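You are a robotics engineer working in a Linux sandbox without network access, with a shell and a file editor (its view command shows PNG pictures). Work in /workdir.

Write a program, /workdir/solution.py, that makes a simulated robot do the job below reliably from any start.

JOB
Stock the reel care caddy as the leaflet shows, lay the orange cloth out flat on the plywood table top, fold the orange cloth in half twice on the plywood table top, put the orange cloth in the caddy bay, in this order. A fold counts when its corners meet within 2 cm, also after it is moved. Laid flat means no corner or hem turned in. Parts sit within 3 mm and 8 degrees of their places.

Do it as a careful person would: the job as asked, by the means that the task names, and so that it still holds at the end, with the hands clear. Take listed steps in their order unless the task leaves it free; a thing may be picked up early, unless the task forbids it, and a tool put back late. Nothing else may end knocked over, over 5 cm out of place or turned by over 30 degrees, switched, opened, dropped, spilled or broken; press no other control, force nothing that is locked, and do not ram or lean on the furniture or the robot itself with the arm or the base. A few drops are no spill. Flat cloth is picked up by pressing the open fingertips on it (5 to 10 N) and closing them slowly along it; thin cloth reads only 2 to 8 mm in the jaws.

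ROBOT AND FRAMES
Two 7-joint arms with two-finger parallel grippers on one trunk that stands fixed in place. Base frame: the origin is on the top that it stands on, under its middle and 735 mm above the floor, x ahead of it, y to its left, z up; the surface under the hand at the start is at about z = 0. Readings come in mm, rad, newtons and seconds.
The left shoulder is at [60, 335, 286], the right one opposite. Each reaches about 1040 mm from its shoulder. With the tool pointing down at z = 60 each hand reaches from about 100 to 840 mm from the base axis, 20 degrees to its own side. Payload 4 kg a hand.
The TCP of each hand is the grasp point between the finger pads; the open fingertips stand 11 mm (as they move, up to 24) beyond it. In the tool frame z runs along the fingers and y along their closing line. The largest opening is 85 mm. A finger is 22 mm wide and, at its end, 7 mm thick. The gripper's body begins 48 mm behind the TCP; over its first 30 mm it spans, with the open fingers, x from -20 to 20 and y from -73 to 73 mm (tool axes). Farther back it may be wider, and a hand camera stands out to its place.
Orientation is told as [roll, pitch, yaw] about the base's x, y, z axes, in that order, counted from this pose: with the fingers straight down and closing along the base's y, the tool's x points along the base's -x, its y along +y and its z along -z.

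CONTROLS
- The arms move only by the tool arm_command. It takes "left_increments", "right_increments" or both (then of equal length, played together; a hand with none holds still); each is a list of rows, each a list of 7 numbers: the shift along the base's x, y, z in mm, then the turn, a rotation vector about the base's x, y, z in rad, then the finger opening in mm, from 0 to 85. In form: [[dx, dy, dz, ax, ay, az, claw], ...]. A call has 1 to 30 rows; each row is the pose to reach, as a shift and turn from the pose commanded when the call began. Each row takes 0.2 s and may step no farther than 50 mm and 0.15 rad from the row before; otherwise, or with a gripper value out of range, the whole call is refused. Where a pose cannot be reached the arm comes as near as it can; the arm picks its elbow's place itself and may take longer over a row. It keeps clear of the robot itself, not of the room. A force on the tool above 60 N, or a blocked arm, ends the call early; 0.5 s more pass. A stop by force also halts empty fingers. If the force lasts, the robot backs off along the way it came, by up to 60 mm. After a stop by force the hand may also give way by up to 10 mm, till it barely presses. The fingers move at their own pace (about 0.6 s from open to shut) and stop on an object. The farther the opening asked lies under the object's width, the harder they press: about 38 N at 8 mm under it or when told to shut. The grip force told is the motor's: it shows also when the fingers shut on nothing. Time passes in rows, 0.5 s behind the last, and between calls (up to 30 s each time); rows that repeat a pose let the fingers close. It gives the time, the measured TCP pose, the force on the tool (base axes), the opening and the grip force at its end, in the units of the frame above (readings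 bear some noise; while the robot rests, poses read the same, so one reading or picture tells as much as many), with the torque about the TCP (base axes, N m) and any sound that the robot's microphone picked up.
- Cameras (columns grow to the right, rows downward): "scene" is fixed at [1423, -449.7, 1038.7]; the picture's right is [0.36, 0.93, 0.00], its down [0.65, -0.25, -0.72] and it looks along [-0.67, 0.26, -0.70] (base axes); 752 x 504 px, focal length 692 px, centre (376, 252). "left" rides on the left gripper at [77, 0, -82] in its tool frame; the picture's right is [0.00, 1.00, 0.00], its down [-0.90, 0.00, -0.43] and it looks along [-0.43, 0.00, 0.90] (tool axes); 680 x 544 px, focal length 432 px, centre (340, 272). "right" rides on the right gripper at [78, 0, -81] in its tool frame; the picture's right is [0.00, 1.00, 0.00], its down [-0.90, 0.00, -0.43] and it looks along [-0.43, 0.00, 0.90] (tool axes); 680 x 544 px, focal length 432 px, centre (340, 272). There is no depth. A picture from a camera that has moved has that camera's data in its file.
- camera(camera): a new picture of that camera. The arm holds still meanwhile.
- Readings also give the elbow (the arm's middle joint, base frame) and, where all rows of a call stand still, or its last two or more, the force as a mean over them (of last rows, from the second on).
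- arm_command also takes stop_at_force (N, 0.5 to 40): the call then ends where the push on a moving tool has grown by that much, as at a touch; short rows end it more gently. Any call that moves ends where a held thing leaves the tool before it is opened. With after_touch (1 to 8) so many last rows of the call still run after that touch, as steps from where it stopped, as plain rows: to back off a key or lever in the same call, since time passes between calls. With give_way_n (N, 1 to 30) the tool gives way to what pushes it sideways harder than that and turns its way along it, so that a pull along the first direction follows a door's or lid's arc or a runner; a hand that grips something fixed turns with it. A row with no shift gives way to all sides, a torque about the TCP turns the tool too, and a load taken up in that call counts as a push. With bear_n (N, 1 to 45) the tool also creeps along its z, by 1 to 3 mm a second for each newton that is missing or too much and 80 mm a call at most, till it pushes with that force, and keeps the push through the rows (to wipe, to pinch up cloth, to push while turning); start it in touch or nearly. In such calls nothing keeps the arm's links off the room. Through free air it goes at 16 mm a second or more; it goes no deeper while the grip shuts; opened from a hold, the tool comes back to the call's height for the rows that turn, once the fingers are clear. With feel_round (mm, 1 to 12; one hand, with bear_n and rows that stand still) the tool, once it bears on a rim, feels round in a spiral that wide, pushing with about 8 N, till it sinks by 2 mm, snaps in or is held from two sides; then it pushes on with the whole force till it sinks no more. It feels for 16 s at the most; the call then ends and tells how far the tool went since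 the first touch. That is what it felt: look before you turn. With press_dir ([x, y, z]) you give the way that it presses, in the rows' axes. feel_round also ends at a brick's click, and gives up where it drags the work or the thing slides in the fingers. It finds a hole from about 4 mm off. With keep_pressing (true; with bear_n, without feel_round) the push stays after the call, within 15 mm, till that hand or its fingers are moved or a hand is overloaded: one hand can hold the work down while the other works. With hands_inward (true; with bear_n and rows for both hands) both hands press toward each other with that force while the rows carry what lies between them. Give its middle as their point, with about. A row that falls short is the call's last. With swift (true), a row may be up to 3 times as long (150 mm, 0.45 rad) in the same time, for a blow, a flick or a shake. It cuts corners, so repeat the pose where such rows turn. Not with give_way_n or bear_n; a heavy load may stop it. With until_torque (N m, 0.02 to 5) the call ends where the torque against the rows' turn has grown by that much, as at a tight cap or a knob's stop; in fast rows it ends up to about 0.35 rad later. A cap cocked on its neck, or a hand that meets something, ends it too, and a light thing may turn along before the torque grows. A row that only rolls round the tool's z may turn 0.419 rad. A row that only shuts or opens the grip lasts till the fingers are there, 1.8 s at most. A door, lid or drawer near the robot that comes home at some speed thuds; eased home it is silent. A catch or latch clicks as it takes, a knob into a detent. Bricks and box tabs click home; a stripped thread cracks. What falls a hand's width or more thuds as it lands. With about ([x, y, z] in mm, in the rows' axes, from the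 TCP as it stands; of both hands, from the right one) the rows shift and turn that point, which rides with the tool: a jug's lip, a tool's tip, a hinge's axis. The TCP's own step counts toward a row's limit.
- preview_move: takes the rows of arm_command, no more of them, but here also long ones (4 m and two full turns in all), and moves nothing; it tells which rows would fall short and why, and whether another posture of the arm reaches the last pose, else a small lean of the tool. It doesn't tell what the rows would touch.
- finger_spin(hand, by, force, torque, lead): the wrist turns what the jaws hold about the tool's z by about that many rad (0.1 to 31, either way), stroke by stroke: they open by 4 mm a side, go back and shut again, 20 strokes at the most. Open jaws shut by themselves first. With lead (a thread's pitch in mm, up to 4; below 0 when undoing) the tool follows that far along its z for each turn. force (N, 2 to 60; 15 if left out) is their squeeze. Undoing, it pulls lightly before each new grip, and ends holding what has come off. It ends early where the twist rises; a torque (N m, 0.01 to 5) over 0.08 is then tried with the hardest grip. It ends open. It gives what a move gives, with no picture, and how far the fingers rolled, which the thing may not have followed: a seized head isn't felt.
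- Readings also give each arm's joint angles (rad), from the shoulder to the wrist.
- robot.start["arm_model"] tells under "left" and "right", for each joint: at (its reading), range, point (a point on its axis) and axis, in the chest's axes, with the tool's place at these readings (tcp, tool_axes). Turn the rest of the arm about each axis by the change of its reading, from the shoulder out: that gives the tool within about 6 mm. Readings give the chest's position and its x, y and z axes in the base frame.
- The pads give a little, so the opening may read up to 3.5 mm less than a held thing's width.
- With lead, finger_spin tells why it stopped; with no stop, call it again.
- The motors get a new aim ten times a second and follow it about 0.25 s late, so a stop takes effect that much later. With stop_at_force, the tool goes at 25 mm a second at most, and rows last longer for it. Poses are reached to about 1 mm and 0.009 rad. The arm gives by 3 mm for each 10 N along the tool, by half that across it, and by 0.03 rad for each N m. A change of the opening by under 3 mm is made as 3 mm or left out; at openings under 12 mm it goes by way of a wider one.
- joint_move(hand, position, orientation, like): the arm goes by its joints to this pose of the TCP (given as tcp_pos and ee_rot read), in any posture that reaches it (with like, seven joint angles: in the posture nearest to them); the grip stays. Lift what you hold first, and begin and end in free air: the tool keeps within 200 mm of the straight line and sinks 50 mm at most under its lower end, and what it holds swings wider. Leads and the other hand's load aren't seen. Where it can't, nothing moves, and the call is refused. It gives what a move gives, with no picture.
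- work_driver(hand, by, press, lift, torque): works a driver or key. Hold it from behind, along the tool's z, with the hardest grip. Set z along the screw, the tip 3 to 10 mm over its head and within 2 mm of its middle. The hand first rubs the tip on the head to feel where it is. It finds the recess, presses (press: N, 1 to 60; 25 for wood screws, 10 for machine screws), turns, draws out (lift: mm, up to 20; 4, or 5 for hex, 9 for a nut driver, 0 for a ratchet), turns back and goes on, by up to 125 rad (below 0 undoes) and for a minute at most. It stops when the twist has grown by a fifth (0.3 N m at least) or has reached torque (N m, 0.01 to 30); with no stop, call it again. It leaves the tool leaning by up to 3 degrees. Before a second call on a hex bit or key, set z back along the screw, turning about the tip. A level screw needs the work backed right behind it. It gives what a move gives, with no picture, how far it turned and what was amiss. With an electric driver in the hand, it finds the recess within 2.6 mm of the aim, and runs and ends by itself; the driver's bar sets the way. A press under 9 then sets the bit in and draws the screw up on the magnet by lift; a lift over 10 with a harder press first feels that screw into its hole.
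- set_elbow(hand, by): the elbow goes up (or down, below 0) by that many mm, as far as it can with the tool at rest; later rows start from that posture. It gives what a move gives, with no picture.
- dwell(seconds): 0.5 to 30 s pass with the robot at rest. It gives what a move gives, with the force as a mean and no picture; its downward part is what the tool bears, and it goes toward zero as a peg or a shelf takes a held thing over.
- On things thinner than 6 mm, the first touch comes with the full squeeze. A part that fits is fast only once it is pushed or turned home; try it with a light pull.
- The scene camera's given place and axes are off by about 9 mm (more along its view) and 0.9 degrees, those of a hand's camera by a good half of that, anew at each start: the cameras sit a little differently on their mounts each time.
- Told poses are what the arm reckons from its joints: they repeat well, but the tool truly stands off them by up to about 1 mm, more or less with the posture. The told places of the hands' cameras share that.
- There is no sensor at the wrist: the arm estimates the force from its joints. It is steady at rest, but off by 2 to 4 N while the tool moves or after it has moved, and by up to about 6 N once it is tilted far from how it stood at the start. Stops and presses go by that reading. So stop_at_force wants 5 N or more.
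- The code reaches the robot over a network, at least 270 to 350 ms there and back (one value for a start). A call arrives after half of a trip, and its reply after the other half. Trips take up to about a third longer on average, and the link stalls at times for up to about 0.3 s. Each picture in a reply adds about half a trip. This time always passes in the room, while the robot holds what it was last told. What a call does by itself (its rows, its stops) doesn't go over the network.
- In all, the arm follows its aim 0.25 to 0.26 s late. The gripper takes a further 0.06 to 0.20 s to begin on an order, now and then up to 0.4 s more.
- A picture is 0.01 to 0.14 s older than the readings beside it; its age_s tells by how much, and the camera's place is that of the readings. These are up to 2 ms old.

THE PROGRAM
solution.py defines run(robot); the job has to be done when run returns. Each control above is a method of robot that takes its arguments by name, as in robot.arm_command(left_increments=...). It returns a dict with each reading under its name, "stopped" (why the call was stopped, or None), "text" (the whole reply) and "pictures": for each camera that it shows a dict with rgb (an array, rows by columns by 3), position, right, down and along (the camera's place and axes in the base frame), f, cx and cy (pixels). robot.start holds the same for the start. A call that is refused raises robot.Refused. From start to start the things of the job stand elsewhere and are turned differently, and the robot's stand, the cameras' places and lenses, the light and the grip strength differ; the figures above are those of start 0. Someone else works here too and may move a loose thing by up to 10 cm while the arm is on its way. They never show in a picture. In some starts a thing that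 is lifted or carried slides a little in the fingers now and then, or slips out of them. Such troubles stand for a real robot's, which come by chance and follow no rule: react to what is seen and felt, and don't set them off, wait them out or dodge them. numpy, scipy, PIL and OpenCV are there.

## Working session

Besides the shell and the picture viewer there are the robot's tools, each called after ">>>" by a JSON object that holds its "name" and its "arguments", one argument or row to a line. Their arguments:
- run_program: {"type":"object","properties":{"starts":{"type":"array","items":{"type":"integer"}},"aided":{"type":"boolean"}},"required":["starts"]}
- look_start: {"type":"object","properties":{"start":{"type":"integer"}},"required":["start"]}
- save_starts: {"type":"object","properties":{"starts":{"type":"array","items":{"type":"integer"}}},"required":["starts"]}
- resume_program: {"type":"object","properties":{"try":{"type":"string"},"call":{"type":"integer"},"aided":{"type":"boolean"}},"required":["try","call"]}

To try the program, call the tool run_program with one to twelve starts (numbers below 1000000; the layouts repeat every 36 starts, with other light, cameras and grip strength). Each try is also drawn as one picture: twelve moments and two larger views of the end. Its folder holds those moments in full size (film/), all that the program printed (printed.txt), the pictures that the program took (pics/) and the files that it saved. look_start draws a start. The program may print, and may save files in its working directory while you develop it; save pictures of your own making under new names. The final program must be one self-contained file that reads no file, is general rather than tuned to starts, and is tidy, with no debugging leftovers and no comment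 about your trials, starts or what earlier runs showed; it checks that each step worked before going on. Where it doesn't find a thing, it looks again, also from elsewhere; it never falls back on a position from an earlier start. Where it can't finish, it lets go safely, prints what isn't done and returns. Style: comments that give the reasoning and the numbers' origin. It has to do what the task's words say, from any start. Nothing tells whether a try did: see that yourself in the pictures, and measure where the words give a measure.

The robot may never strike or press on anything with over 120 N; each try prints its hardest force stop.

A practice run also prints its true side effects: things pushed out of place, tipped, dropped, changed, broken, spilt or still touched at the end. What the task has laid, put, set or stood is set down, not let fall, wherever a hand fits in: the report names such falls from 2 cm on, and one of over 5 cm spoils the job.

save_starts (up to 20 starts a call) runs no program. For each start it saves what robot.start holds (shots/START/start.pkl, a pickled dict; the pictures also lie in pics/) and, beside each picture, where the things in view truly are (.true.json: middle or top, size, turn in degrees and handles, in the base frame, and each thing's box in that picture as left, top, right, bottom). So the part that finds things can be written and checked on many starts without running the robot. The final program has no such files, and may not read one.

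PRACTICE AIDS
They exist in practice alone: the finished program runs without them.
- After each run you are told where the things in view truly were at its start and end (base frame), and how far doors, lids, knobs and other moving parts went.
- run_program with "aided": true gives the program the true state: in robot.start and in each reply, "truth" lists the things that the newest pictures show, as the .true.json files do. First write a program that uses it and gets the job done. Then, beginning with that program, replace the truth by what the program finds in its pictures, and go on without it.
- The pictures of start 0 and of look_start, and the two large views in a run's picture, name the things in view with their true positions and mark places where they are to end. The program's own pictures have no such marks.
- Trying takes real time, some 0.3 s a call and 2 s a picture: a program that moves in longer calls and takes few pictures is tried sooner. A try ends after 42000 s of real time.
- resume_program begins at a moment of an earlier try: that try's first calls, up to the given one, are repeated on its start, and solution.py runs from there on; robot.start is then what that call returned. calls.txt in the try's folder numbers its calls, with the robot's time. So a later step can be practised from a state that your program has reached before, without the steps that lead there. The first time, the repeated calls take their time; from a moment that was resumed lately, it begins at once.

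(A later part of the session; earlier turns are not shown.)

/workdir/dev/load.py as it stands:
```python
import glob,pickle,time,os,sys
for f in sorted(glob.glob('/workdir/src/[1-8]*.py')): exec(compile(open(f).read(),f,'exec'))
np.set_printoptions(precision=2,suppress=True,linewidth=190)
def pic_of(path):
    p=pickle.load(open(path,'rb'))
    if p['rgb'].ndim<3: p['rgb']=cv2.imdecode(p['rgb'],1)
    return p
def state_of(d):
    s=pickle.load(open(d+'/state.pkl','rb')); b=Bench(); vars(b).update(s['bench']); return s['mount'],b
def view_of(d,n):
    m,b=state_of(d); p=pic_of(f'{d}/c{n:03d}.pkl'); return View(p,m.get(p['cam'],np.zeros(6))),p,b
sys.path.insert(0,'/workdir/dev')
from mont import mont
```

```bash
cd /workdir; cat dev/seq.py dev/raw.py dev/evs.py; for s in 0 2 6 7; do echo == $s; grep -E 'NOTE (fold|stretch)' runs/033_start$s/log.txt | cut -c1-300; done
```

```text
"""seq.py cols size runs...: rectified views at each look, with true corners and the pinches that followed"""
exec(open('/workdir/dev/load.py').read())
import json,re
cols,size=int(sys.argv[1]),int(sys.argv[2]); ims=[]
for r in sys.argv[3:]:
    r,_,rng=r.partition(':'); d='runs/'+r; items=[]
    for l in open(d+'/log.txt'):
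        if l.startswith('EV '):
            e=json.loads(l[3:])
            if e['kind']=='look': items.append([e,[],''])
        elif l.startswith('NOTE spread'):
            pts=[(float(a),float(b),float(c)) for a,b,c in re.findall(r'\(array\(\[ *(-?[\d.]+), *(-?[\d.]+)\]\), (-?\d+)\)',l)]
            items[-1][1]=pts; items[-1][2]=l.split('over')[-1].strip()
        elif l.startswith('NOTE sweep'):
            a=[float(x) for x in re.findall(r'-?[\d.]+',l)]; items[-1][1].append((a[0],a[1],None))
    if rng: a,b=map(int,rng.split('-')); items=items[a:b]
    for e,pts,txt in items:
        v,p,b=view_of(d,e['n']); o=np.array(e['own']); c=np.mean(e['quad'],0); H=230
        cells=grid(c,(H,H),2*H/size,2)[:size,:size]; im=np.ascontiguousarray(v.sample(v.rgb,v.project(cells)))
        px=lambda q:tuple(((np.array(q[:2])-cells[0,0,:2])*size/(2*H)).astype(int).tolist())
        for k,q in enumerate(o): cv2.circle(im,px(q),4,(0,0,255),-1)
        if len(pts)==2 and pts[0][2] is not None:
            hd=heading(np.subtract(pts[1][:2],pts[0][:2]))
            for q in pts:
                w=toward(hd+np.radians(q[2]))[:2]*20; cv2.line(im,px(q[:2]-w),px(q[:2]+w),(0,255,0),2)
        else:
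            for q in pts: cv2.circle(im,px(q),7,(255,0,255),1)
        im=np.ascontiguousarray(im[::-1])
        for k,q in enumerate(o): x,y=px(q); cv2.putText(im,str(k),(x+5,size-y),0,0.45,(0,0,255),1)
        cv2.putText(im,'%s #%d %.2f %s'%(r[9:],e['n'],e['open'],txt),(3,14),0,0.45,(0,0,0),1); ims.append(im)
while len(ims)%cols: ims.append(ims[0]*0)
cv2.imwrite('tmp/v.jpg',np.vstack([np.hstack(ims[k:k+cols]) for k in range(0,len(ims),cols)])[...,::-1],[1,88])
"""raw.py run cols width n...: raw pictures side by side"""
exec(open('/workdir/dev/load.py').read())
d='runs/'+sys.argv[1]; cols,w=int(sys.argv[2]),int(sys.argv[3]); ims=[]
for n in sys.argv[4:]:
    p=pic_of(f'{d}/c{int(n):03d}.pkl'); im=p['rgb']
    if p['cam']=='scene':
        t=[x for x in p['truth'] if x['name']=='orange cloth'][0]; q=np.array(t['centre'])+[0,0,30]-p['position']; u,v=[int(c+p['f']*(q@p[k])/(q@p['along'])) for c,k in((p['cx'],'right'),(p['cy'],'down'))]
        im=cv2.getRectSubPix(np.ascontiguousarray(im),(225,180),(u,v))
    im=cv2.resize(im,(w,int(w*.8))); cv2.putText(im,n,(3,14),0,0.5,(0,0,0),1); ims.append(im)
while len(ims)%cols: ims.append(ims[0]*0)
cv2.imwrite('tmp/v.jpg',np.vstack([np.hstack(ims[k:k+cols]) for k in range(0,len(ims),cols)])[...,::-1],[1,88])
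import sys,json,glob,numpy as np
def show(d):
    print('==',d)
    for l in open(d+'/log.txt'):
        if l.startswith('EV '):
            e=json.loads(l[3:]); k=e['kind']; s='%4d #%d %s'%(e['t'],e['n'],k)
            if e.get('own'):
                o=np.array(e['own']); D=np.linalg.norm(o[:,None]-o,axis=2)
                if k=='look': s+=' open %.2f area %.2f sides %s z %s'%(e['open'],e['area'],[int(D[i,(i+1)%4]) for i in range(4)],o[:,2].astype(int).tolist())
                else: s+=' GAPS %s excess %s top %d'%(sorted(int(D[i,j]) for i in range(4) for j in range(i))[:2 if k=='fold1' else 6],np.round(e.get('excess',0)).astype(int).tolist(),e['top'])
            else: s+=' '+' '.join('%s=%s'%(a,b) for a,b in e.items() if a not in('kind','n','t'))
            print(s)
        elif l.startswith('NOTE') and '-v' in sys.argv or 'Trouble' in l[:25] or 'Refused:' in l: print('      ',l.rstrip().replace('array','').replace('np.float64','').replace('  ',' ')[5:190])
for a in sys.argv[1:]:
    if a[0]!='-':
        for d in sorted(glob.glob('/workdir/runs/'+a)): show(d)
== 0
NOTE stretch 177 4.0
NOTE stretch 215 3.3
NOTE fold 6.1 [[636.96, -96.61, 25.27, -0.23, 0.6, -0.14, 40.0], [888.58, -154.25, 25.27, -0.23, 0.6, -0.14, 40.0]] Lane(middle=array([670., -50.,   0.]), heading=np.float64(-1.5707963267948966), trail=array([ 1.,  0., -0.]))
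NOTE stretch 215 3.8
NOTE fold 6.53 [[676.19, -71.95, 25.27, -0.47, 0.54, -0.28, 40.0], [900.73, -186.97, 24.65, -0.47, 0.65, -0.33, 40.0]] Lane(middle=array([670., -50.,   0.]), heading=np.float64(-1.5707963267948966), trail=array([ 1.,  0., -0.]))
NOTE fold 3.96 [[664.89, -45.85, 16.54, 0.04, 0.73, 0.03, 85.0], [783.95, -41.34, 14.33, 0.04, 0.24, 0.01, 85.0]] Lane(middle=array([710., -90.,   0.]), heading=np.float64(0.0), trail=array([0., 1., 0.]))
== 2
NOTE stretch 167 1.7
NOTE stretch 235 3.3
NOTE stretch 150 3.3
NOTE stretch 226 2.6
NOTE fold 5.67 [[636.63, -79.99, 25.52, -0.34, 0.46, -0.16, 40.0], [884.81, -166.91, 25.27, -0.34, 0.58, -0.2, 40.0]] Lane(middle=array([670., -50.,   0.]), heading=np.float64(-1.5707963267948966), trail=array([ 1.,  0., -0.]))
NOTE stretch 205 2.9
NOTE stretch 255 3.9
NOTE stretch 229 2.9
NOTE stretch 201 2.7
== 6
NOTE stretch 192 2.6
NOTE stretch 219 2.8
NOTE stretch 217 3.6
NOTE fold 4.77 [[768.05, 69.4, 25.27, 4.72, 0.0, -0.61, 40.0], [769.5, -203.57, 25.41, 1.58, -0.0, 0.37, 40.0]] Lane(middle=array([ 650., -110.,    0.]), heading=np.float64(-1.5707963267948966), trail=array([ 1.,  0., -0.]))
NOTE fold 3.18 [[647.33, -111.82, 16.32, 0.01, 0.61, 0.01, 85.0], [762.67, -110.71, 13.26, 0.01, 0.12, 0.0, 85.0]] Lane(middle=array([ 470., -270.,    0.]), heading=np.float64(-1.5707963267948966), trail=array([ 1.,  0., -0.]))
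== 7
NOTE stretch 138 3.4
NOTE stretch 119 2.9
NOTE stretch 140 3.2
NOTE stretch 172 2.7
NOTE stretch 185 3.2
NOTE stretch 187 4.9
NOTE fold 5.28 [[627.69, -152.01, 25.52, -0.29, 0.47, -0.14, 40.0], [885.41, -228.65, 25.52, -0.29, 0.47, -0.14, 40.0]] Lane(middle=array([670., -50.,   0.]), heading=np.float64(-1.5707963267948966), trail=array([ 1.,  0., -0.]))
```

```bash
cd /workdir; python3 dev/seq.py 6 300 033_start0 033_start6 033_start7:4-11
```

```text
(no output)
```

View /workdir/tmp/v.jpg

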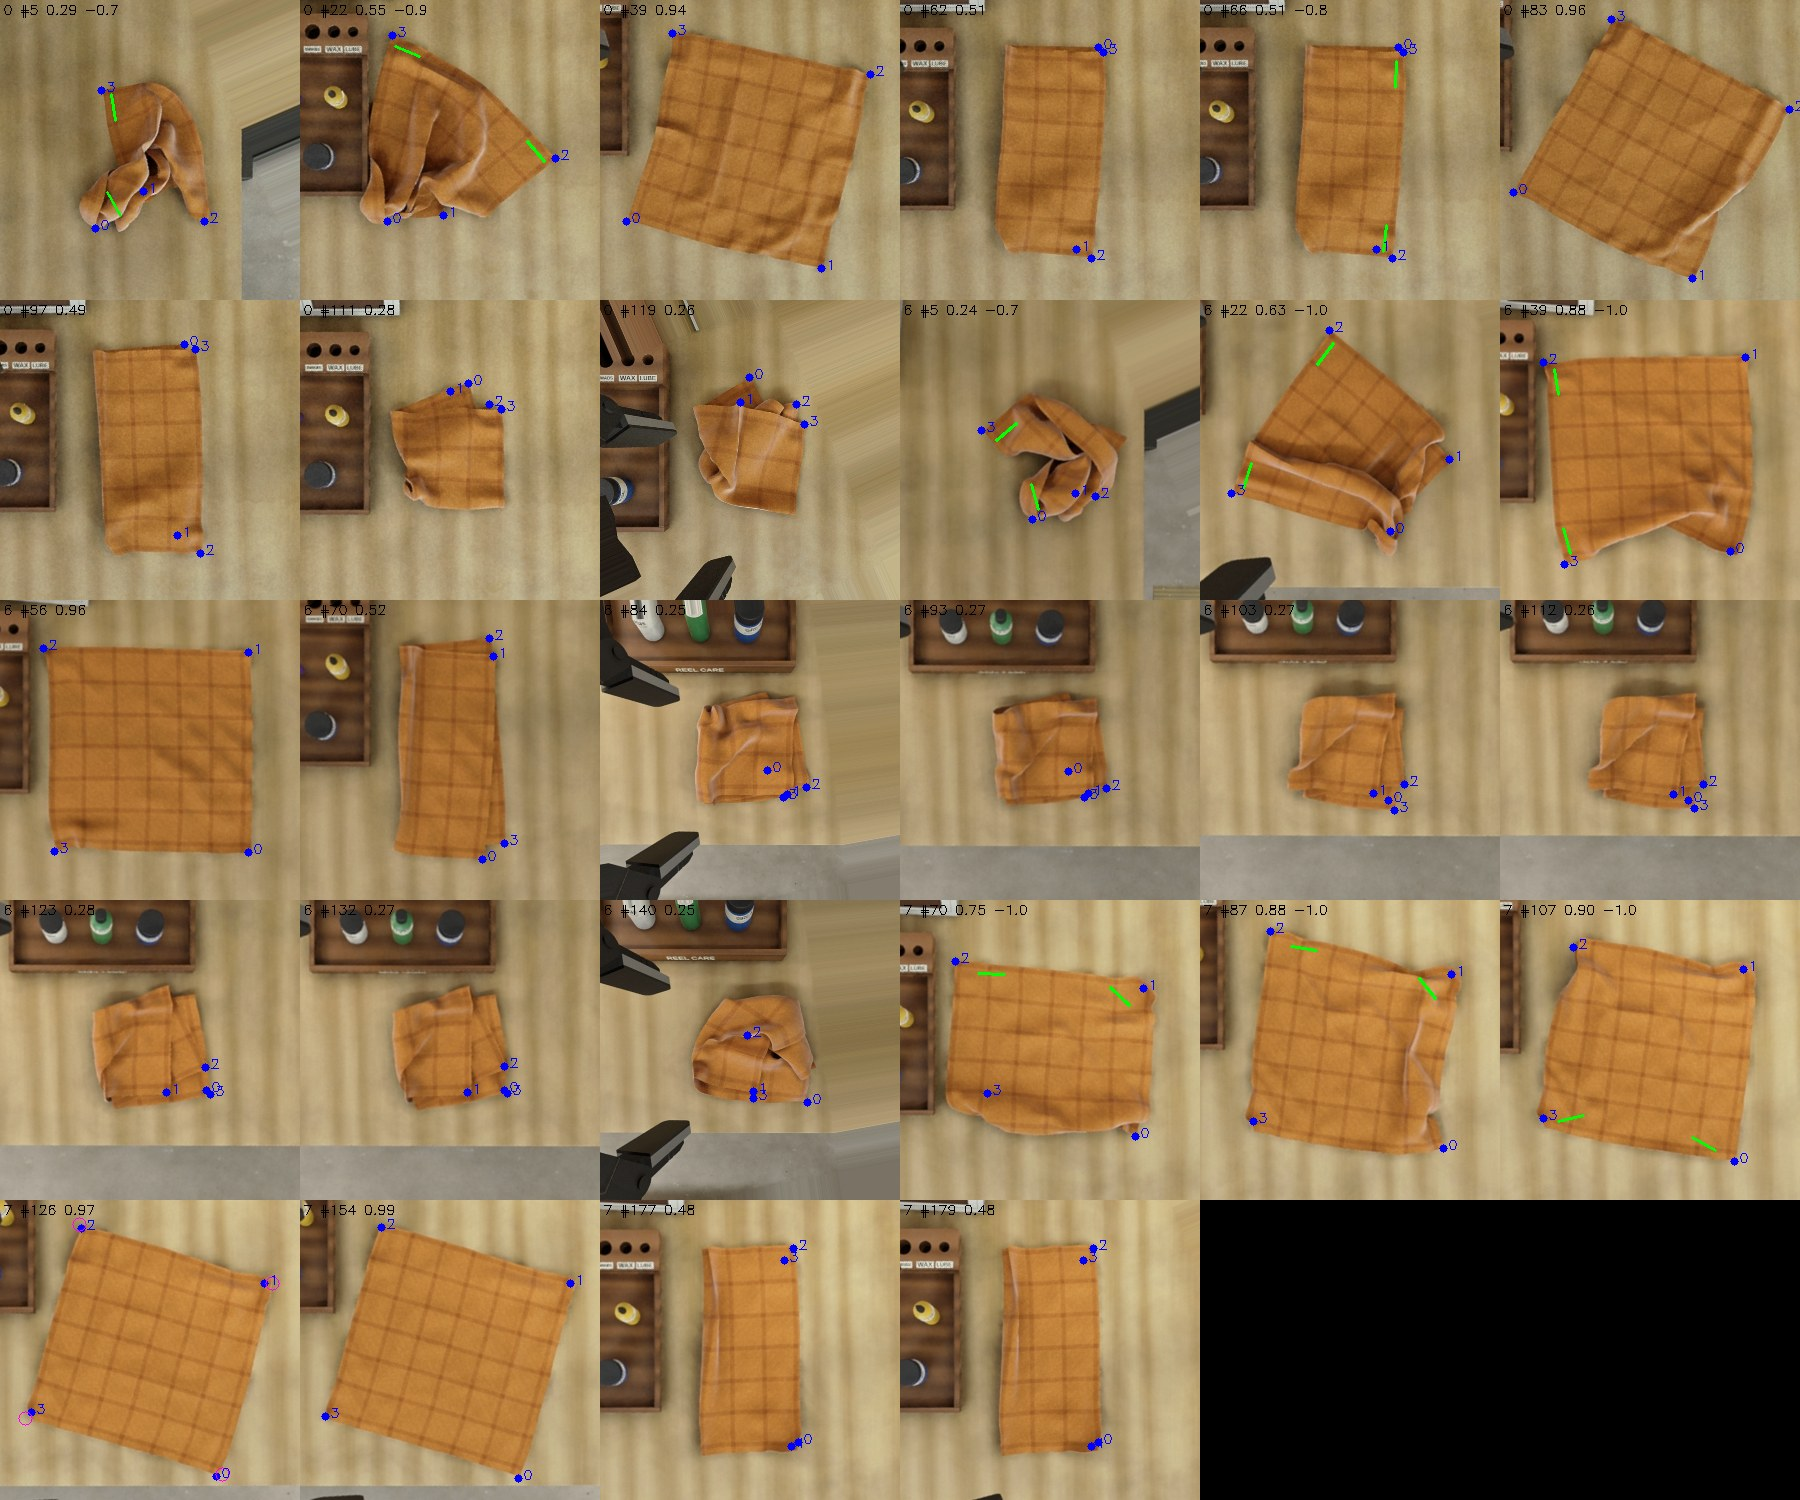

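```bash
cd /workdir; ls -t dev | head -70 | tr '\n' ' '; echo; for r in $(ls runs | cut -c1-3 | sort -u); do n=$(ls -d runs/${r}_* | wc -l); d=$(ls -d runs/${r}_* | head -1); echo -n "$r n=$n $(basename $d) calls=$(wc -l < $d/calls.txt) : "; cat runs/${r}_*/log.txt 2>/dev/null | grep -o '"kind": "[^"]*"' | cut -d'"' -f4 | sort | uniq -c | awk '{printf "%s:%s ",$2,$1}'; echo; done; ls runs/028_*
```

```text
t40.py t39.py x7.py t38.py t37.py t36.py t35.py build.sh x6.py labx.py raw.py x5.py t34.py t33.py t32.py t31.py t30.py t27.py t29.py t28.py t26.py t25.py mkset.py t24.py seq.py evs.py x4.py t23.py mock.py t22.py t21.py x3.py lab.py t20.py flats.py res.sh hook.py lg.sh lays.py crop.py looks.py x2.py t17.py t16.py x1.py t15.py t14.py t13.py t12.py t11.py t10.py t9.py mont.py load.py t8.py t7.py t6.py t5.py t4.py t3.py t2.py t1.py vis1.py e4.py m1.py e3.py lib0.py e2.py e1.py 
002 n=1 002_start1 calls= : 
004 n=1 004_start0 calls=11 : 
005 n=4 005_start0 calls=20 : 
006 n=8 006_start10 calls=19 : 
007 n=5 007_start1 calls=32 : 
008 n=12 008_start0 calls=127 : 
009 n=12 009_start0 calls=227 : 
010 n=12 010_start0 calls=144 : 
011 n=1 011_start24 calls=2 : 
012 n=1 012_start0 calls=2 : 
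013 n=1 013_start24 calls=138 : 
014 n=1 014_start24 calls=120 : 
015 n=1 015_start24 calls=132 : 
016 n=1 016_start24 calls=129 : 
017 n=1 017_start24 calls=111 : 
018 n=1 018_start24 calls=112 : 
019 n=1 019_start24 calls=121 : 
020 n=1 020_start24 calls=115 : 
021 n=1 021_start24 calls=110 : 
022 n=1 022_start24 calls=110 : 
023 n=1 023_start24 calls=110 : 
024 n=1 024_start24 calls=128 : 
025 n=1 025_start24 calls=126 : 
026 n=1 026_start24 calls=129 : 
027 n=1 027_start24 calls=128 : 
028 n=1 028_start3 calls=98 : 
029 n=12 029_start0 calls=86 : cycle:13 flat:3 fold1:1 fold2:1 look:117 spread:78 stow:1 
030 n=1 030_start24 calls=100 : 
031 n=1 031_start24 calls=132 : 
032 n=1 032_start24 calls=151 : 
033 n=12 033_start0 calls=119 : T1:3 T2:1 cycle:15 flat:5 fold1:5 fold2:2 gatherH:1 hang:11 look:114 notch:1 notchH:1 spread:72 tidied:75 
c002.pkl
c006.pkl
c010.pkl
c012.pkl
c016.pkl
c018.pkl
c020.pkl
c027.pkl
calls.txt
film
film.png
log.txt
pics
printed.txt
solution.py
state.pklbash: runs/002_start1/calls.txt: No such file or directory
```

```bash
cd /workdir; for r in 013 014 015 016 017 018 019 020 021 022 023 024 025 026 027 030 031; do d=runs/${r}_start24; echo "=== $r"; awk '/^def dev_run/,0' $d/solution.py | cut -c1-210 | head -12 | tail -n +3 | head -7; grep -iE 'gap|own' $d/log.txt | tail -3 | cut -c1-200; done 2>&1 | cut -c1-200 | head -150
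```

```text
=== 013
    o = truth('begin'); A, B = (o[0] + o[3]) / 2, (o[1] + o[2]) / 2; a = unit(at(B - A, 0)); n = np.cross(UP, a); A = at(A, 0)
    def test(tag, p, closing, opening, force, shift=np.zeros(3), steps=6):
        lab_pinch(rig, bench, h, lab_pose(h, p, closing, opening), force, shift, steps)
        PROXY.camera(camera=h)
        rig.go(h, changed(rig.pose(h), by=25 * UP)); truth(tag + ' lifted'); print('w', rig.width(h)); rig.go(h, changed(rig.pose(h), by=-25 * UP))
        lab_unpinch(rig, h, opening, -shift); truth(tag + ' after')
    test('mid85', A + a * 155 + n * 75, heading(a), 85, 7, steps=8)
=== 014
    o = truth('begin'); A, B = (o[0] + o[3]) / 2, (o[1] + o[2]) / 2; a = unit(at(B - A, 0)); n = np.cross(UP, a); A = at(A, 0)
    mid = (A + B) / 2 + n * 72 - a * 3
    lab_pinch(rig, bench, h, lab_pose(h, mid, heading(a), 56), 8)
    lab_lay(rig, bench, h, (620, -240), a, 140)
    o, ol = lab_look(rig, bench, h, (690, -230), 'fold2')
    K = at(o.mean(0), 0); d = unit(at(ol.centre, 0) - K)
    lab_pinch(rig, bench, h, lab_pose(h, K + d * 28, heading(d), 76), 8, d * 20)
=== 015
    o = truth('begin'); A, B = (o[0] + o[3]) / 2, (o[1] + o[2]) / 2; a = unit(at(B - A, 0)); n = np.cross(UP, a); A = at(A, 0)
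    mid = (A + B) / 2 - a * 3
    park(rig, bench, 'right')
    poses = lab_pair(mid + n * 131, mid + n * 20, heading(a), 56, 0.3); print(poses, gap_between(poses))
    for h in HANDS: lab_pinch(rig, bench, h, poses[h], 8)
    lab_lay2(rig, bench, (730, -130), -a * 0 + toward(-0.9 + 0) * 0 + a * -1, 140, poses=poses) if False else lab_lay2(rig, bench, (600, -230), a, 140, poses=poses)
    park(rig, bench, 'left')
=== 016
    o = truth('begin'); A, B = (o[0] + o[3]) / 2, (o[1] + o[2]) / 2; a = unit(at(B - A, 0)); n = np.cross(UP, a); A = at(A, 0)
    mid = (A + B) / 2 - a * 1
    park(rig, bench, 'right')
    poses = lab_pair(mid + n * 131, mid + n * 20, heading(a), 56, 0.3)
    lab_pinch2(rig, bench, poses)
    lab_hang_lay(rig, bench, poses, (570, -240), a, 140, 90).release(HANDS, 30, -12 * a)
    park(rig, bench, 'left')
=== 017
    o = truth('begin'); A, B = (o[0] + o[3]) / 2, (o[1] + o[2]) / 2; a = unit(at(B - A, 0)); n = np.cross(UP, a); A = at(A, 0)
    mid = at((A + B) / 2 + n * 72, 0); pose = lab_pose(h, mid, heading(a), 85, np.zeros(3)); print(pose)
    lab_touch(rig, bench, {h: pose}); here = rig.pose(h); t = -np.pi / 2 - heading(a)
    rig.go(h, *[here] * 4, changed(here, by=(150, -25, 0)), changed(here, by=at(np.array([690, -275, 0]) - mid, 0)) + [0, 0, 0, t, 0, 0, 0], step=14, bear_n=4, press_dir=[0, 0, -1])
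    rig.go(h, changed(rig.pose(h), by=60 * UP))
    o, ol = lab_look(rig, bench, h, (690, -275), 'slid')
    A, B = at((o[0] + o[3]) / 2, 0), at((o[1] + o[2]) / 2, 0); d = unit(A - B); s = np.cross(d, UP)
truth down open 0.49 top 17.0 [[596, -115, 3], [630, -417, 1], [637, -425, -4], [609, -116, 2]] sides [ 13. 304.  12. 310.] diag 313 302
=== 018
    o = truth('begin'); A, B = (o[0] + o[3]) / 2, (o[1] + o[2]) / 2; a = unit(at(B - A, 0)); n = np.cross(UP, a); A = at(A, 0)
    mid = at((A + B) / 2 + n * 78, 0); pose = lab_pose(h, mid, heading(a), 85, np.zeros(3))
    lab_slide(rig, bench, {h: pose}, at(np.array([410, -397 - 32 + 78, 0]) - mid, 0), -heading(a))
    o, ol = lab_look(rig, bench, h, (410, -350), 'slid')
    A, B = at((o[0] + o[3]) / 2, 0), at((o[1] + o[2]) / 2, 0)
    S = np.array([B[0] - 18, -397 - 7, 0]); T = A + 18 * X + (S - B)[1] * Y; print('NOTE depth', S - B)
    lab_take_faces(rig, bench, h, S, Y, -np.pi, 1.3)
truth down open 0.5 top 26.0 [[266, -424, 0], [578, -394, 3], [588, -387, 1], [273, -412, 0]] sides [ 14. 313.  12. 316.] diag 324 306
=== 019
    o = truth('begin')
    for _ in range(3):
        A, B = at((o[0] + o[3]) / 2, 0), at((o[1] + o[2]) / 2, 0); a = unit(B - A); n = np.cross(UP, a); mid = (A + B) / 2 + n * 90
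        if abs(A[1] + 430) < 6 and abs(B[1] + 430) < 6: break
        lab_slide(rig, bench, {h: lab_pose(h, mid, heading(a), 85, np.zeros(3))}, np.array([400, -430 + 90, 0]) - mid, -heading(a)); o = truth('slid')
    A, B = at((o[0] + o[3]) / 2, 0), at((o[1] + o[2]) / 2, 0)
    S = np.array([B[0] - 18, -397 - 7, 0]); T = A + 18 * X + (S - B)[1] * Y; print('NOTE depth', S - B)
truth down open 0.17 top 31.0 [[197, -411, -25], [251, -400, 22], [338, -418, -185], [213, -410, -16]] sides [ 18.  72. 225. 210.] diag 213 55
=== 020
    o = truth('begin'); A, B = (o[0] + o[3]) / 2, (o[1] + o[2]) / 2; a = unit(at(B - A, 0)); n = np.cross(UP, a); A = at(A, 0)
    mid = at((A + B) / 2, 0)
    poses = {'right': lab_edge_pinch(rig, bench, h, mid - n * 4 - a * 12, n, 62)}
    o = truth('pinched')
    here = poses['right'] = tips_at(fingertip(poses['right']) + 3 * UP - n * 25, poses['right'][3], n * 0.35); rig.go(h, here)
    poses['left'] = lab_pair(mid + n * 108, mid, heading(a), 44, 0.45)['left']
    print('NOTE gap', gap_between(poses)); lab_pinch2(rig, bench, {'left': poses['left']})
NOTE gap 16.910160448803254
=== 021
    opening, force = variant([(85, 8), (85, 18), (64, 18)])
    o = truth('begin'); A, B = (o[0] + o[3]) / 2, (o[1] + o[2]) / 2; a = unit(at(B - A, 0)); n = np.cross(UP, a); A = at(A, 0)
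    mid = (A + B) / 2 - a * 1
    park(rig, bench, 'right')
    poses = lab_pair(mid + n * 131, mid + n * 20, heading(a), opening, 0.3)
    lab_pinch2(rig, bench, poses, force); truth('pinched', 'right')
    poses = {h: changed(rig.pose(h), by=-10 * UP) for h in HANDS}
NOTE gaps  {'01': 10, '02': 9, '03': 13, '12': 6, '13': 23, '23': 20}
NOTE gaps  {'01': 10, '02': 9, '03': 13, '12': 6, '13': 23, '23': 20}
=== 022
    opening, force = variant([(85, 8), (85, 18), (64, 18)])
    o = truth('begin'); A, B = (o[0] + o[3]) / 2, (o[1] + o[2]) / 2; a = unit(at(B - A, 0)); n = np.cross(UP, a); A = at(A, 0)
    mid = (A + B) / 2 - a * 1
    park(rig, bench, 'right')
    poses = lab_pair(mid + n * 131, mid + n * 20, heading(a), opening, 0.3)
    lab_pinch2(rig, bench, poses, force); truth('pinched', 'right')
    poses = {h: changed(rig.pose(h), by=-10 * UP) for h in HANDS}
NOTE gaps  {'01': 11, '02': 19, '03': 17, '12': 14, '13': 28, '23': 32}
NOTE gaps  {'01': 11, '02': 19, '03': 17, '12': 14, '13': 28, '23': 32}
=== 023
    opening, force = variant([(85, 8), (85, 18), (64, 18)])
    o = truth('begin'); A, B = (o[0] + o[3]) / 2, (o[1] + o[2]) / 2; a = unit(at(B - A, 0)); n = np.cross(UP, a); A = at(A, 0)
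    mid = (A + B) / 2 - a * 1
    park(rig, bench, 'right')
    poses = lab_pair(mid + n * 131, mid + n * 20, heading(a), opening, 0.3)
    lab_pinch2(rig, bench, poses, force); truth('pinched', 'right')
    poses = {h: changed(rig.pose(h), by=-10 * UP) for h in HANDS}
NOTE gaps  {'01': 19, '02': 26, '03': 29, '12': 14, '13': 20, '23': 6}
NOTE gaps  {'01': 19, '02': 26, '03': 29, '12': 14, '13': 20, '23': 6}
=== 024
    kind = variant(['loop1', 'middle', 'loop2', 'centre'])
    o = truth('begin', h); ol = see_cloth(View(PROXY.last, rig.mount[h]), bench, h, (610, -240)); q = ol.quad(); print('NOTE quad', q.round().tolist())
    e = sorted(q, key=lambda p: p[0])[:2]; e.sort(key=lambda p: -p[1]); n = unit(e[0] - e[1]); a = np.cross(n, UP); mid = at((e[0] + e[1]) / 2, 0)
    if kind == 'loop1': poses = {h: lab_pose(h, mid + a * 34, heading(a), 85, np.zeros(3))}
    if kind == 'middle': poses = {h: lab_pose(h, mid + a * 72, heading(a), 85, np.zeros(3))}
    if kind == 'loop2': poses = lab_pair(e[0] - n * 22 + a * 34, e[1] + n * 22 + a * 34, heading(a), 85, 0.3)
    if kind == 'centre': d = unit(a - n); poses = {h: lab_pose(h, e[0] + d * 40, heading(d), 85, np.zeros(3))}
NOTE gaps  {'01': 13, '02': 4, '03': 8, '12': 14, '13': 18, '23': 11}
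=== 025
    kind = variant(['loop1', 'middle', 'loop2', 'centre'])
    o = truth('begin', h); ol = see_cloth(View(PROXY.last, rig.mount[h]), bench, h, (610, -240)); q = ol.quad(); print('NOTE quad', q.round().tolist())
    e = sorted(q, key=lambda p: p[0])[:2]; e.sort(key=lambda p: -p[1]); n = unit(e[0] - e[1]); a = np.cross(n, UP); mid = at((e[0] + e[1]) / 2, 0)
    if kind == 'loop1': poses = {h: lab_pose(h, mid + a * 34, heading(a), 85, np.zeros(3))}
    if kind == 'middle': poses = {h: lab_pose(h, mid + a * 72, heading(a), 85, np.zeros(3))}
    if kind == 'loop2': poses = lab_pair(e[0] - n * 22 + a * 34, e[1] + n * 22 + a * 34, heading(a), 85, 0.3)
    if kind == 'centre': d = unit(a - n); poses = {h: lab_pose(h, e[0] + d * 40, heading(d), 85, np.zeros(3))}
NOTE gaps  {'01': 46, '02': 21, '03': 17, '12': 30, '13': 47, '23': 24}
NOTE gaps  {'01': 48, '02': 30, '03': 25, '12': 20, '13': 59, '23': 40}
=== 026
    kind = variant(['loop1', 'middle', 'loop2', 'centre'])
    o = truth('begin', h); ol = see_cloth(View(PROXY.last, rig.mount[h]), bench, h, (610, -240)); q = ol.quad(); print('NOTE quad', q.round().tolist())
    e = sorted(q, key=lambda p: p[0])[:2]; e.sort(key=lambda p: -p[1]); n = unit(e[0] - e[1]); a = np.cross(n, UP); mid = at((e[0] + e[1]) / 2, 0)
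    if kind == 'loop1': poses = {h: lab_pose(h, mid + a * 34, heading(a), 85, np.zeros(3))}
    if kind == 'middle': poses = {h: lab_pose(h, mid + a * 72, heading(a), 85, np.zeros(3))}
    if kind == 'loop2': poses = lab_pair(e[0] - n * 22 + a * 34, e[1] + n * 22 + a * 34, heading(a), 85, 0.3)
    if kind == 'centre': d = unit(a - n); poses = {h: lab_pose(h, e[0] + d * 40, heading(d), 85, np.zeros(3))}
NOTE gaps  {'01': 37, '02': 35, '03': 23, '12': 3, '13': 22, '23': 20}
=== 027
    kind = variant(['loop1', 'middle', 'loop2', 'centre'])
    o = truth('begin', h); ol = see_cloth(View(PROXY.last, rig.mount[h]), bench, h, (610, -240)); q = ol.quad(); print('NOTE quad', q.round().tolist())
    e = sorted(q, key=lambda p: p[0])[:2]; e.sort(key=lambda p: -p[1]); n = unit(e[0] - e[1]); a = np.cross(n, UP); mid = at((e[0] + e[1]) / 2, 0)
    if kind == 'loop1': poses = {h: lab_pose(h, mid + a * 34, heading(a), 85, np.zeros(3))}
    if kind == 'middle': poses = {h: lab_pose(h, mid + a * 72, heading(a), 85, np.zeros(3))}
    if kind == 'loop2': poses = lab_pair(e[0] - n * 22 + a * 34, e[1] + n * 22 + a * 34, heading(a), 85, 0.3)
    if kind == 'centre': d = unit(a - n); poses = {h: lab_pose(h, e[0] + d * 40, heading(d), 85, np.zeros(3))}
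NOTE gaps  {'01': 17, '02': 26, '03': 35, '12': 28, '13': 34, '23': 10}
=== 030
    rig = RIG = Rig(robot); bench = load_state(rig, '/workdir/runs/010_start24/state.pkl'); save_state(rig, bench)
    for hand in HANDS: rig.opening[hand] = 85.0 if rig.width(hand) > 80 else rig.width(hand)
    F = Folding(rig, bench); F.spot = np.array([480., -250, 0]); V['mid'] = lambda hand: peek('mid'); V['lean'] = np.radians(15)
    ol = F.look(400); cloth_truth('begin'); quad = hem_first(ol.quad(), np.array([-1., 0, 0]))
    F.strip_places = [p for p in F.strip_places if abs(heading(axis_of(p[2])) - np.radians(70)) < 0.1]
    print(F.fold_over(quad, np.array([0, -1., 0])))
    ol = F.look(280); cloth_truth('fold2'); print('NOTE excess', ol.excess(SIDE / 2, SIDE / 2))
TRUTH begin open 0.5 top 25.0 [[324, -340, 2], [630, -298, 3], [641, -291, 1], [330, -328, 1]] gaps {'12': 13, '03': 13}
TRUTH fold2 open 0.5 top 25.0 [[324, -340, 2], [630, -298, 3], [641, -291, 1], [330, -328, 1]] gaps {'12': 13, '03': 13}
=== 031
    rig = RIG = Rig(robot); bench = load_state(rig, '/workdir/runs/010_start24/state.pkl'); save_state(rig, bench)
    for hand in HANDS: rig.opening[hand] = 85.0 if rig.width(hand) > 80 else rig.width(hand)
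    F = Folding(rig, bench); F.spot = np.array([480., -250, 0]); V['mid'] = lambda hand: peek('mid'); V['lean'] = np.radians(15)
    ol = F.look(500); cloth_truth('begin'); quad = hem_first(ol.quad(), np.array([-1., 0, 0]))
```

```bash
cd /workdir; python3 - <<'E'
import json,numpy as np
np.set_printoptions(precision=0,suppress=True,linewidth=200)
for s in (0,2,6,7):
    for l in open(f'runs/033_start{s}/log.txt'):
        if l.startswith('EV '):
            e=json.loads(l[3:])
            if e['kind'] in('hang','fold1') : print(s,e['kind'],e['n'],np.array(e['own']).astype(int).tolist(),e.get('w'))
            if e['kind']=='fold2': break
E
python3 dev/raw.py 033_start0 4 450 55 56 90 91; cp tmp/v.jpg tmp/a.jpg; python3 dev/raw.py 033_start2 2 450 86 87; cp tmp/v.jpg tmp/b.jpg;  python3 dev/raw.py 033_start6 2 450 63 64; python3 -c "
import cv2,numpy as np
cv2.imwrite('tmp/v.jpg',np.vstack([cv2.imread('tmp/a.jpg'),np.hstack([cv2.imread('tmp/b.jpg'),cv2.imread('tmp/v.jpg')])]))"
```

```text
0 hang 56 [[896, 112, 26], [885, -190, 38], [940, -191, 37], [903, 105, 28]] [2.1, 2.1]
0 fold1 62 [[804, 112, 1], [770, -199, 1], [794, -212, 1], [812, 104, 6]] None
0 hang 91 [[890, 108, 31], [878, -179, 44], [928, -183, 32], [899, 100, 33]] [2.1, 2.4]
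0 fold1 97 [[781, 119, 1], [771, -175, 1], [806, -202, 1], [799, 111, 2]] None
0 hang 105 [[720, 144, 1], [711, 144, 1], [779, 112, 17], [775, 130, 38]] [3.5, 10.5]
2 hang 87 [[881, -180, 53], [940, -190, 60], [930, 107, 57], [897, 96, 47]] [3.1, 2.7]
2 fold1 93 [[764, -212, 1], [789, -195, 6], [788, 109, 1], [759, 80, 1]] None
6 hang 64 [[901, -276, 55], [902, 31, 46], [875, 59, 41], [872, -254, 12]] [3.3, 2.7]
6 fold1 70 [[756, -279, 9], [774, 32, 13], [768, 59, 3], [791, -255, 1]] None
6 hang 80 [[672, -313, 28], [721, -306, 53], [706, -308, 10], [699, -328, 40]] [3.6, 4.8]
7 hang 171 [[927, -189, 44], [956, -178, 63], [913, 104, 51], [889, 98, 47]] [3.2, 2.3]
7 fold1 177 [[795, -184, 3], [784, -190, 37], [787, 114, 6], [773, 96, 1]] None
```

View /workdir/tmp/v.jpg

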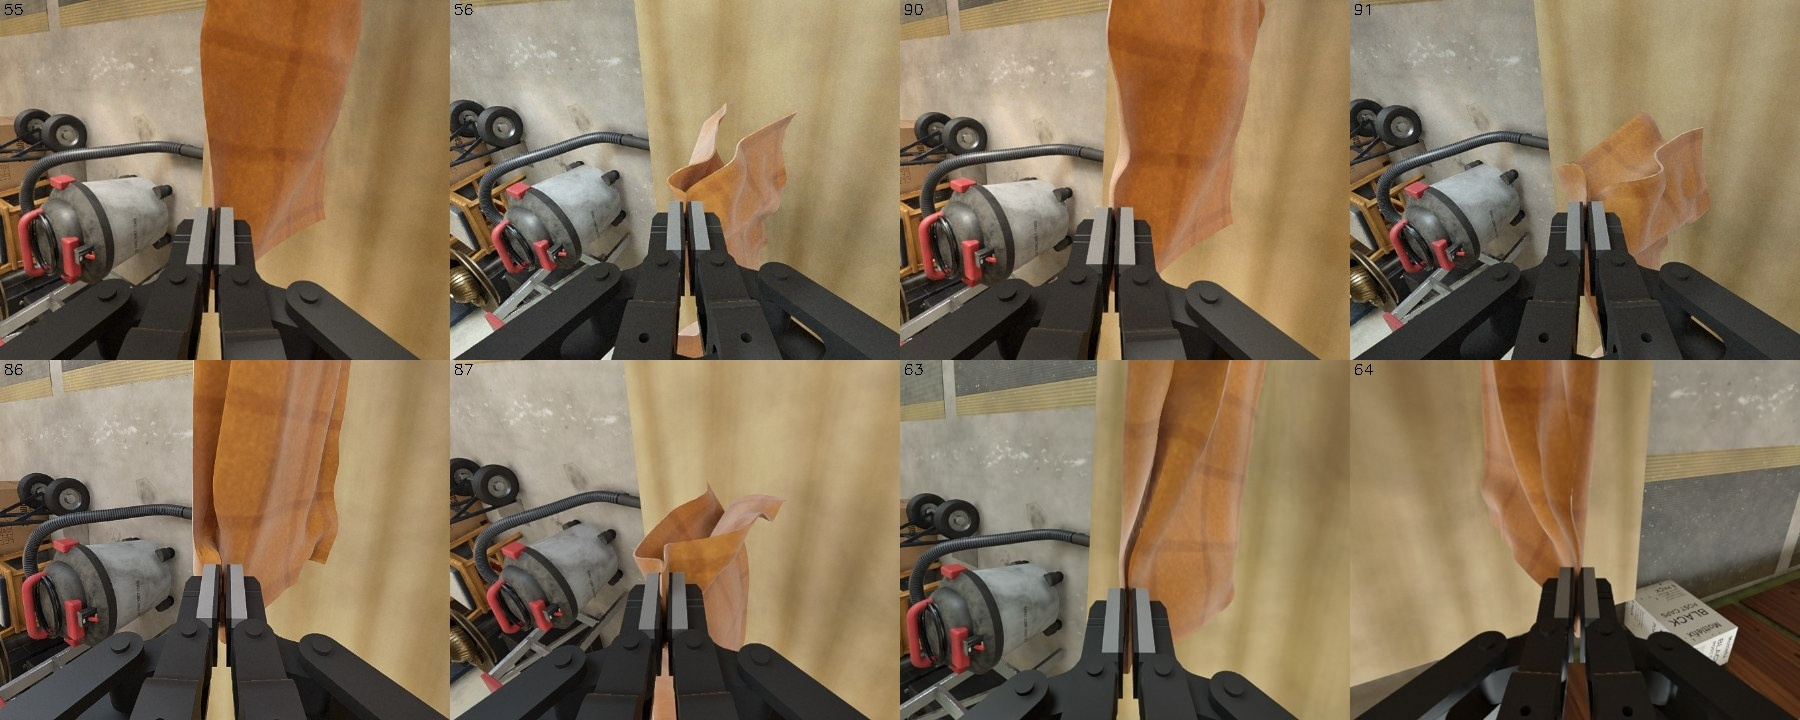

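```bash
cd /workdir; awk '/^def dev_run/,0' runs/013_start24/solution.py | grep "test('" | cut -c1-200; grep -E '^truth|^w ' runs/013_start24/log.txt | cut -c1-150; echo ==014;  grep -E '^truth|^w |NOTE' runs/014_start24/log.txt | cut -c1-150; echo == 031; grep -E '^TRUTH|NOTE' runs/031_start24/log.txt | cut -c1-260; sed -n '/def fold_over/,/^    def [a-z]*(self/p' runs/031_start24/solution.py | head -60
```

```text
    test('mid85', A + a * 155 + n * 75, heading(a), 85, 7, steps=8)
    test('open60', A + a * 155 + n * 25, heading(a), 60, 10)
    test('edge short', A + a * 302 + n * 75, heading(a), 50, 7, -a * 25)
    test('edge corner', A + unit(a + n) * 12, heading(a + n), 56, 7, unit(a + n) * 28)
truth begin open 0.5 top 25.0 [[324, -340, 2], [630, -298, 3], [641, -291, 1], [330, -328, 1]] sides [ 13. 309.  13. 313.] diag 321 302
truth mid85 lifted open 0.34 top 65.0 [[406, -359, 4], [581, -305, 3], [594, -303, 1], [400, -345, 2]] sides [ 15. 183.  13. 198.] diag 196 185
w 3.6
truth mid85 after open 0.42 top 34.0 [[393, -366, 4], [599, -303, 3], [610, -298, 2], [386, -352, 2]] sides [ 16. 215.  12. 230.] diag 227 219
truth open60 lifted open 0.35 top 74.0 [[436, -369, 1], [568, -325, 3], [577, -323, 1], [430, -352, 1]] sides [ 18. 139.   9. 150.] diag 148 141
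w 4.5
truth open60 after open 0.39 top 45.0 [[404, -371, 5], [578, -320, 3], [586, -319, 1], [403, -355, 1]] sides [ 17. 181.   8. 187.] diag 189 178
truth edge short lifted open 0.4 top 44.0 [[404, -371, 5], [584, -319, 3], [592, -318, 1], [403, -355, 1]] sides [ 17. 187.   8. 193.] diag 195 185
w 0.0
truth edge short after open 0.4 top 44.0 [[404, -371, 5], [584, -319, 3], [592, -318, 1], [403, -355, 1]] sides [ 17. 187.   8. 193.] diag 195 185
truth edge corner lifted open 0.4 top 44.0 [[404, -371, 5], [584, -319, 3], [592, -318, 1], [403, -354, 1]] sides [ 17. 187.   8. 192.] diag 195 184
w 0.0
truth edge corner after open 0.4 top 44.0 [[402, -368, 5], [584, -319, 3], [592, -318, 1], [404, -355, 2]] sides [ 13. 188.   8. 192.] diag 197 184
==014
truth begin open 0.5 top 25.0 [[324, -340, 2], [630, -298, 3], [641, -291, 1], [330, -328, 1]] sides [ 13. 309.  13. 313.] diag 321 302
truth hang open 0.1 top 183.0 [[792, -301, 31], [842, -262, 34], [842, -256, 19], [806, -257, 15]] sides [49. 63. 16. 36.] diag 68 41
w 2.5
truth hang open 0.13 top 238.0 [[596, -126, 209], [587, -81, 206], [587, -82, 200], [591, -73, 199]] sides [54. 46.  6. 10.] diag 46 11
w 4.8
== 031
TRUTH begin open 0.5 top 25.0 [[324, -340, 2], [630, -298, 3], [641, -291, 1], [330, -328, 1]] gaps {'12': 13, '03': 13}
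NOTE slide 1.12 right [ 482.7  -241.09   19.22   -0.35    0.      0.     60.  ] [ 584.47 -283.53   19.22    0.73    0.      0.     60.  ] [[455.0, -412.0], [600.0, -465.0], [707.0, -174.0], [562.0, -121.0]]
NOTE slid [[454.0, -416.0], [599.0, -466.0], [710.0, -170.0], [561.0, -119.0]] [[-8.0, 7.0], [-11.0, -2.0], [7.0, -10.0], [11.0, -0.0]]
NOTE over 28.5 76.8 [ 717.19 -180.2     2.  ] [array([ 595., -400.]), array([ 650., -376.]), array([ 640., -313.]), array([ 654., -311.]), array([ 706., -177.]), array([ 607., -134.]), array([ 545., -159.]), array([ 559., -207.]), array([ 470., -162.]), array(
TRUTH mid open 0.35 top 129.0 [[621, -304, 84], [709, -189, 3], [708, -176, 1], [652, -376, 1]] gaps {'12': 13}
TRUTH mid open 0.32 top 49.0 [[624, -222, 40], [709, -188, 3], [708, -176, 1], [652, -374, 1]] gaps {'12': 12}
TRUTH fold2 open 0.33 top 37.0 [[699, -169, 16], [709, -188, 3], [708, -176, 1], [653, -374, 1]] gaps {'01': 25, '02': 18, '12': 12}
NOTE excess [ -7.98  34.34  95.07  -5.36 -37.78]
NOTE slide 1.46 right [ 602.61 -250.05   19.22    1.4     0.      0.     60.  ] [ 562.46 -348.96   19.22   -1.35    0.      0.     60.  ] [[485.0, -436.0], [640.0, -437.0], [640.0, -282.0], [485.0, -281.0]]
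NOTE slid [[487.0, -460.0], [637.0, -457.0], [643.0, -310.0], [482.0, -210.0]] None
TRUTH stow open 0.28 top 27.0 [[510, -427, -49], [494, -420, -43], [502, -419, -54], [465, -261, 1]] gaps {'01': 18, '02': 12, '12': 13}
NOTE excess [ 23.43  50.83   4.67 -37.46  35.43]
    def fold_over(self, quad, hems):
        """Fold the strip: bring its hem over onto the far one, corner on corner. hems is the
        side on which its corners lie."""
        rig, bench = self.rig, self.bench
        taken = self.take_hem(quad, self.strip_places)
        if not taken:
            return False
        near, far = (0, 3) if (quad[0] - quad[1]) @ hems > 0 else (1, 2)
        hand, quad = taken
        axis, tip, lean = axis_of(quad), fingertip(rig.pose(hand)), V.get("lean") or laying_lean(bench, hand, quad) or LAYING[-1]
        depth, aside = np.array([axis, np.cross(UP, axis)]) @ (tip - quad[near])

        def over(quad):
            axis = axis_of(quad)
            goal = quad[far] - axis * (depth + V["spare"]) + np.cross(UP, axis) * aside
            return folding_over(hand, tip, axis, goal, lean)

        rig.go(hand, *over(quad)[:4], step=14)
        # The lower half may have slid: look at what shows of it ahead of the fingers.
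        here = fingertip(rig.pose(hand))
        outline = see_cloth(rig.look(hand), bench, hand, here)
        print("NOTE over", round(depth, 1), round(aside, 1), quad[far], [c.point[:2].round() for c in outline.corners()] if outline else None)
        V["mid"](hand)
        rig.go(hand, *over(quad)[4:], step=10)
        V["mid"](hand)
        self.let_slip(hand)
        self.spot = (quad.mean(0) + (quad[2] + quad[3]) / 2) / 2
        self.hem = axis
        return True

    def stow(self, quad):
```

```bash
cd /workdir; python3 dev/seq.py 9 210 033_start5:0-9 033_start24:0-9 033_start3:0-9 033_start1:0-9 033_start2:0-5 033_start4:0-4
```

```text
(no output)
```

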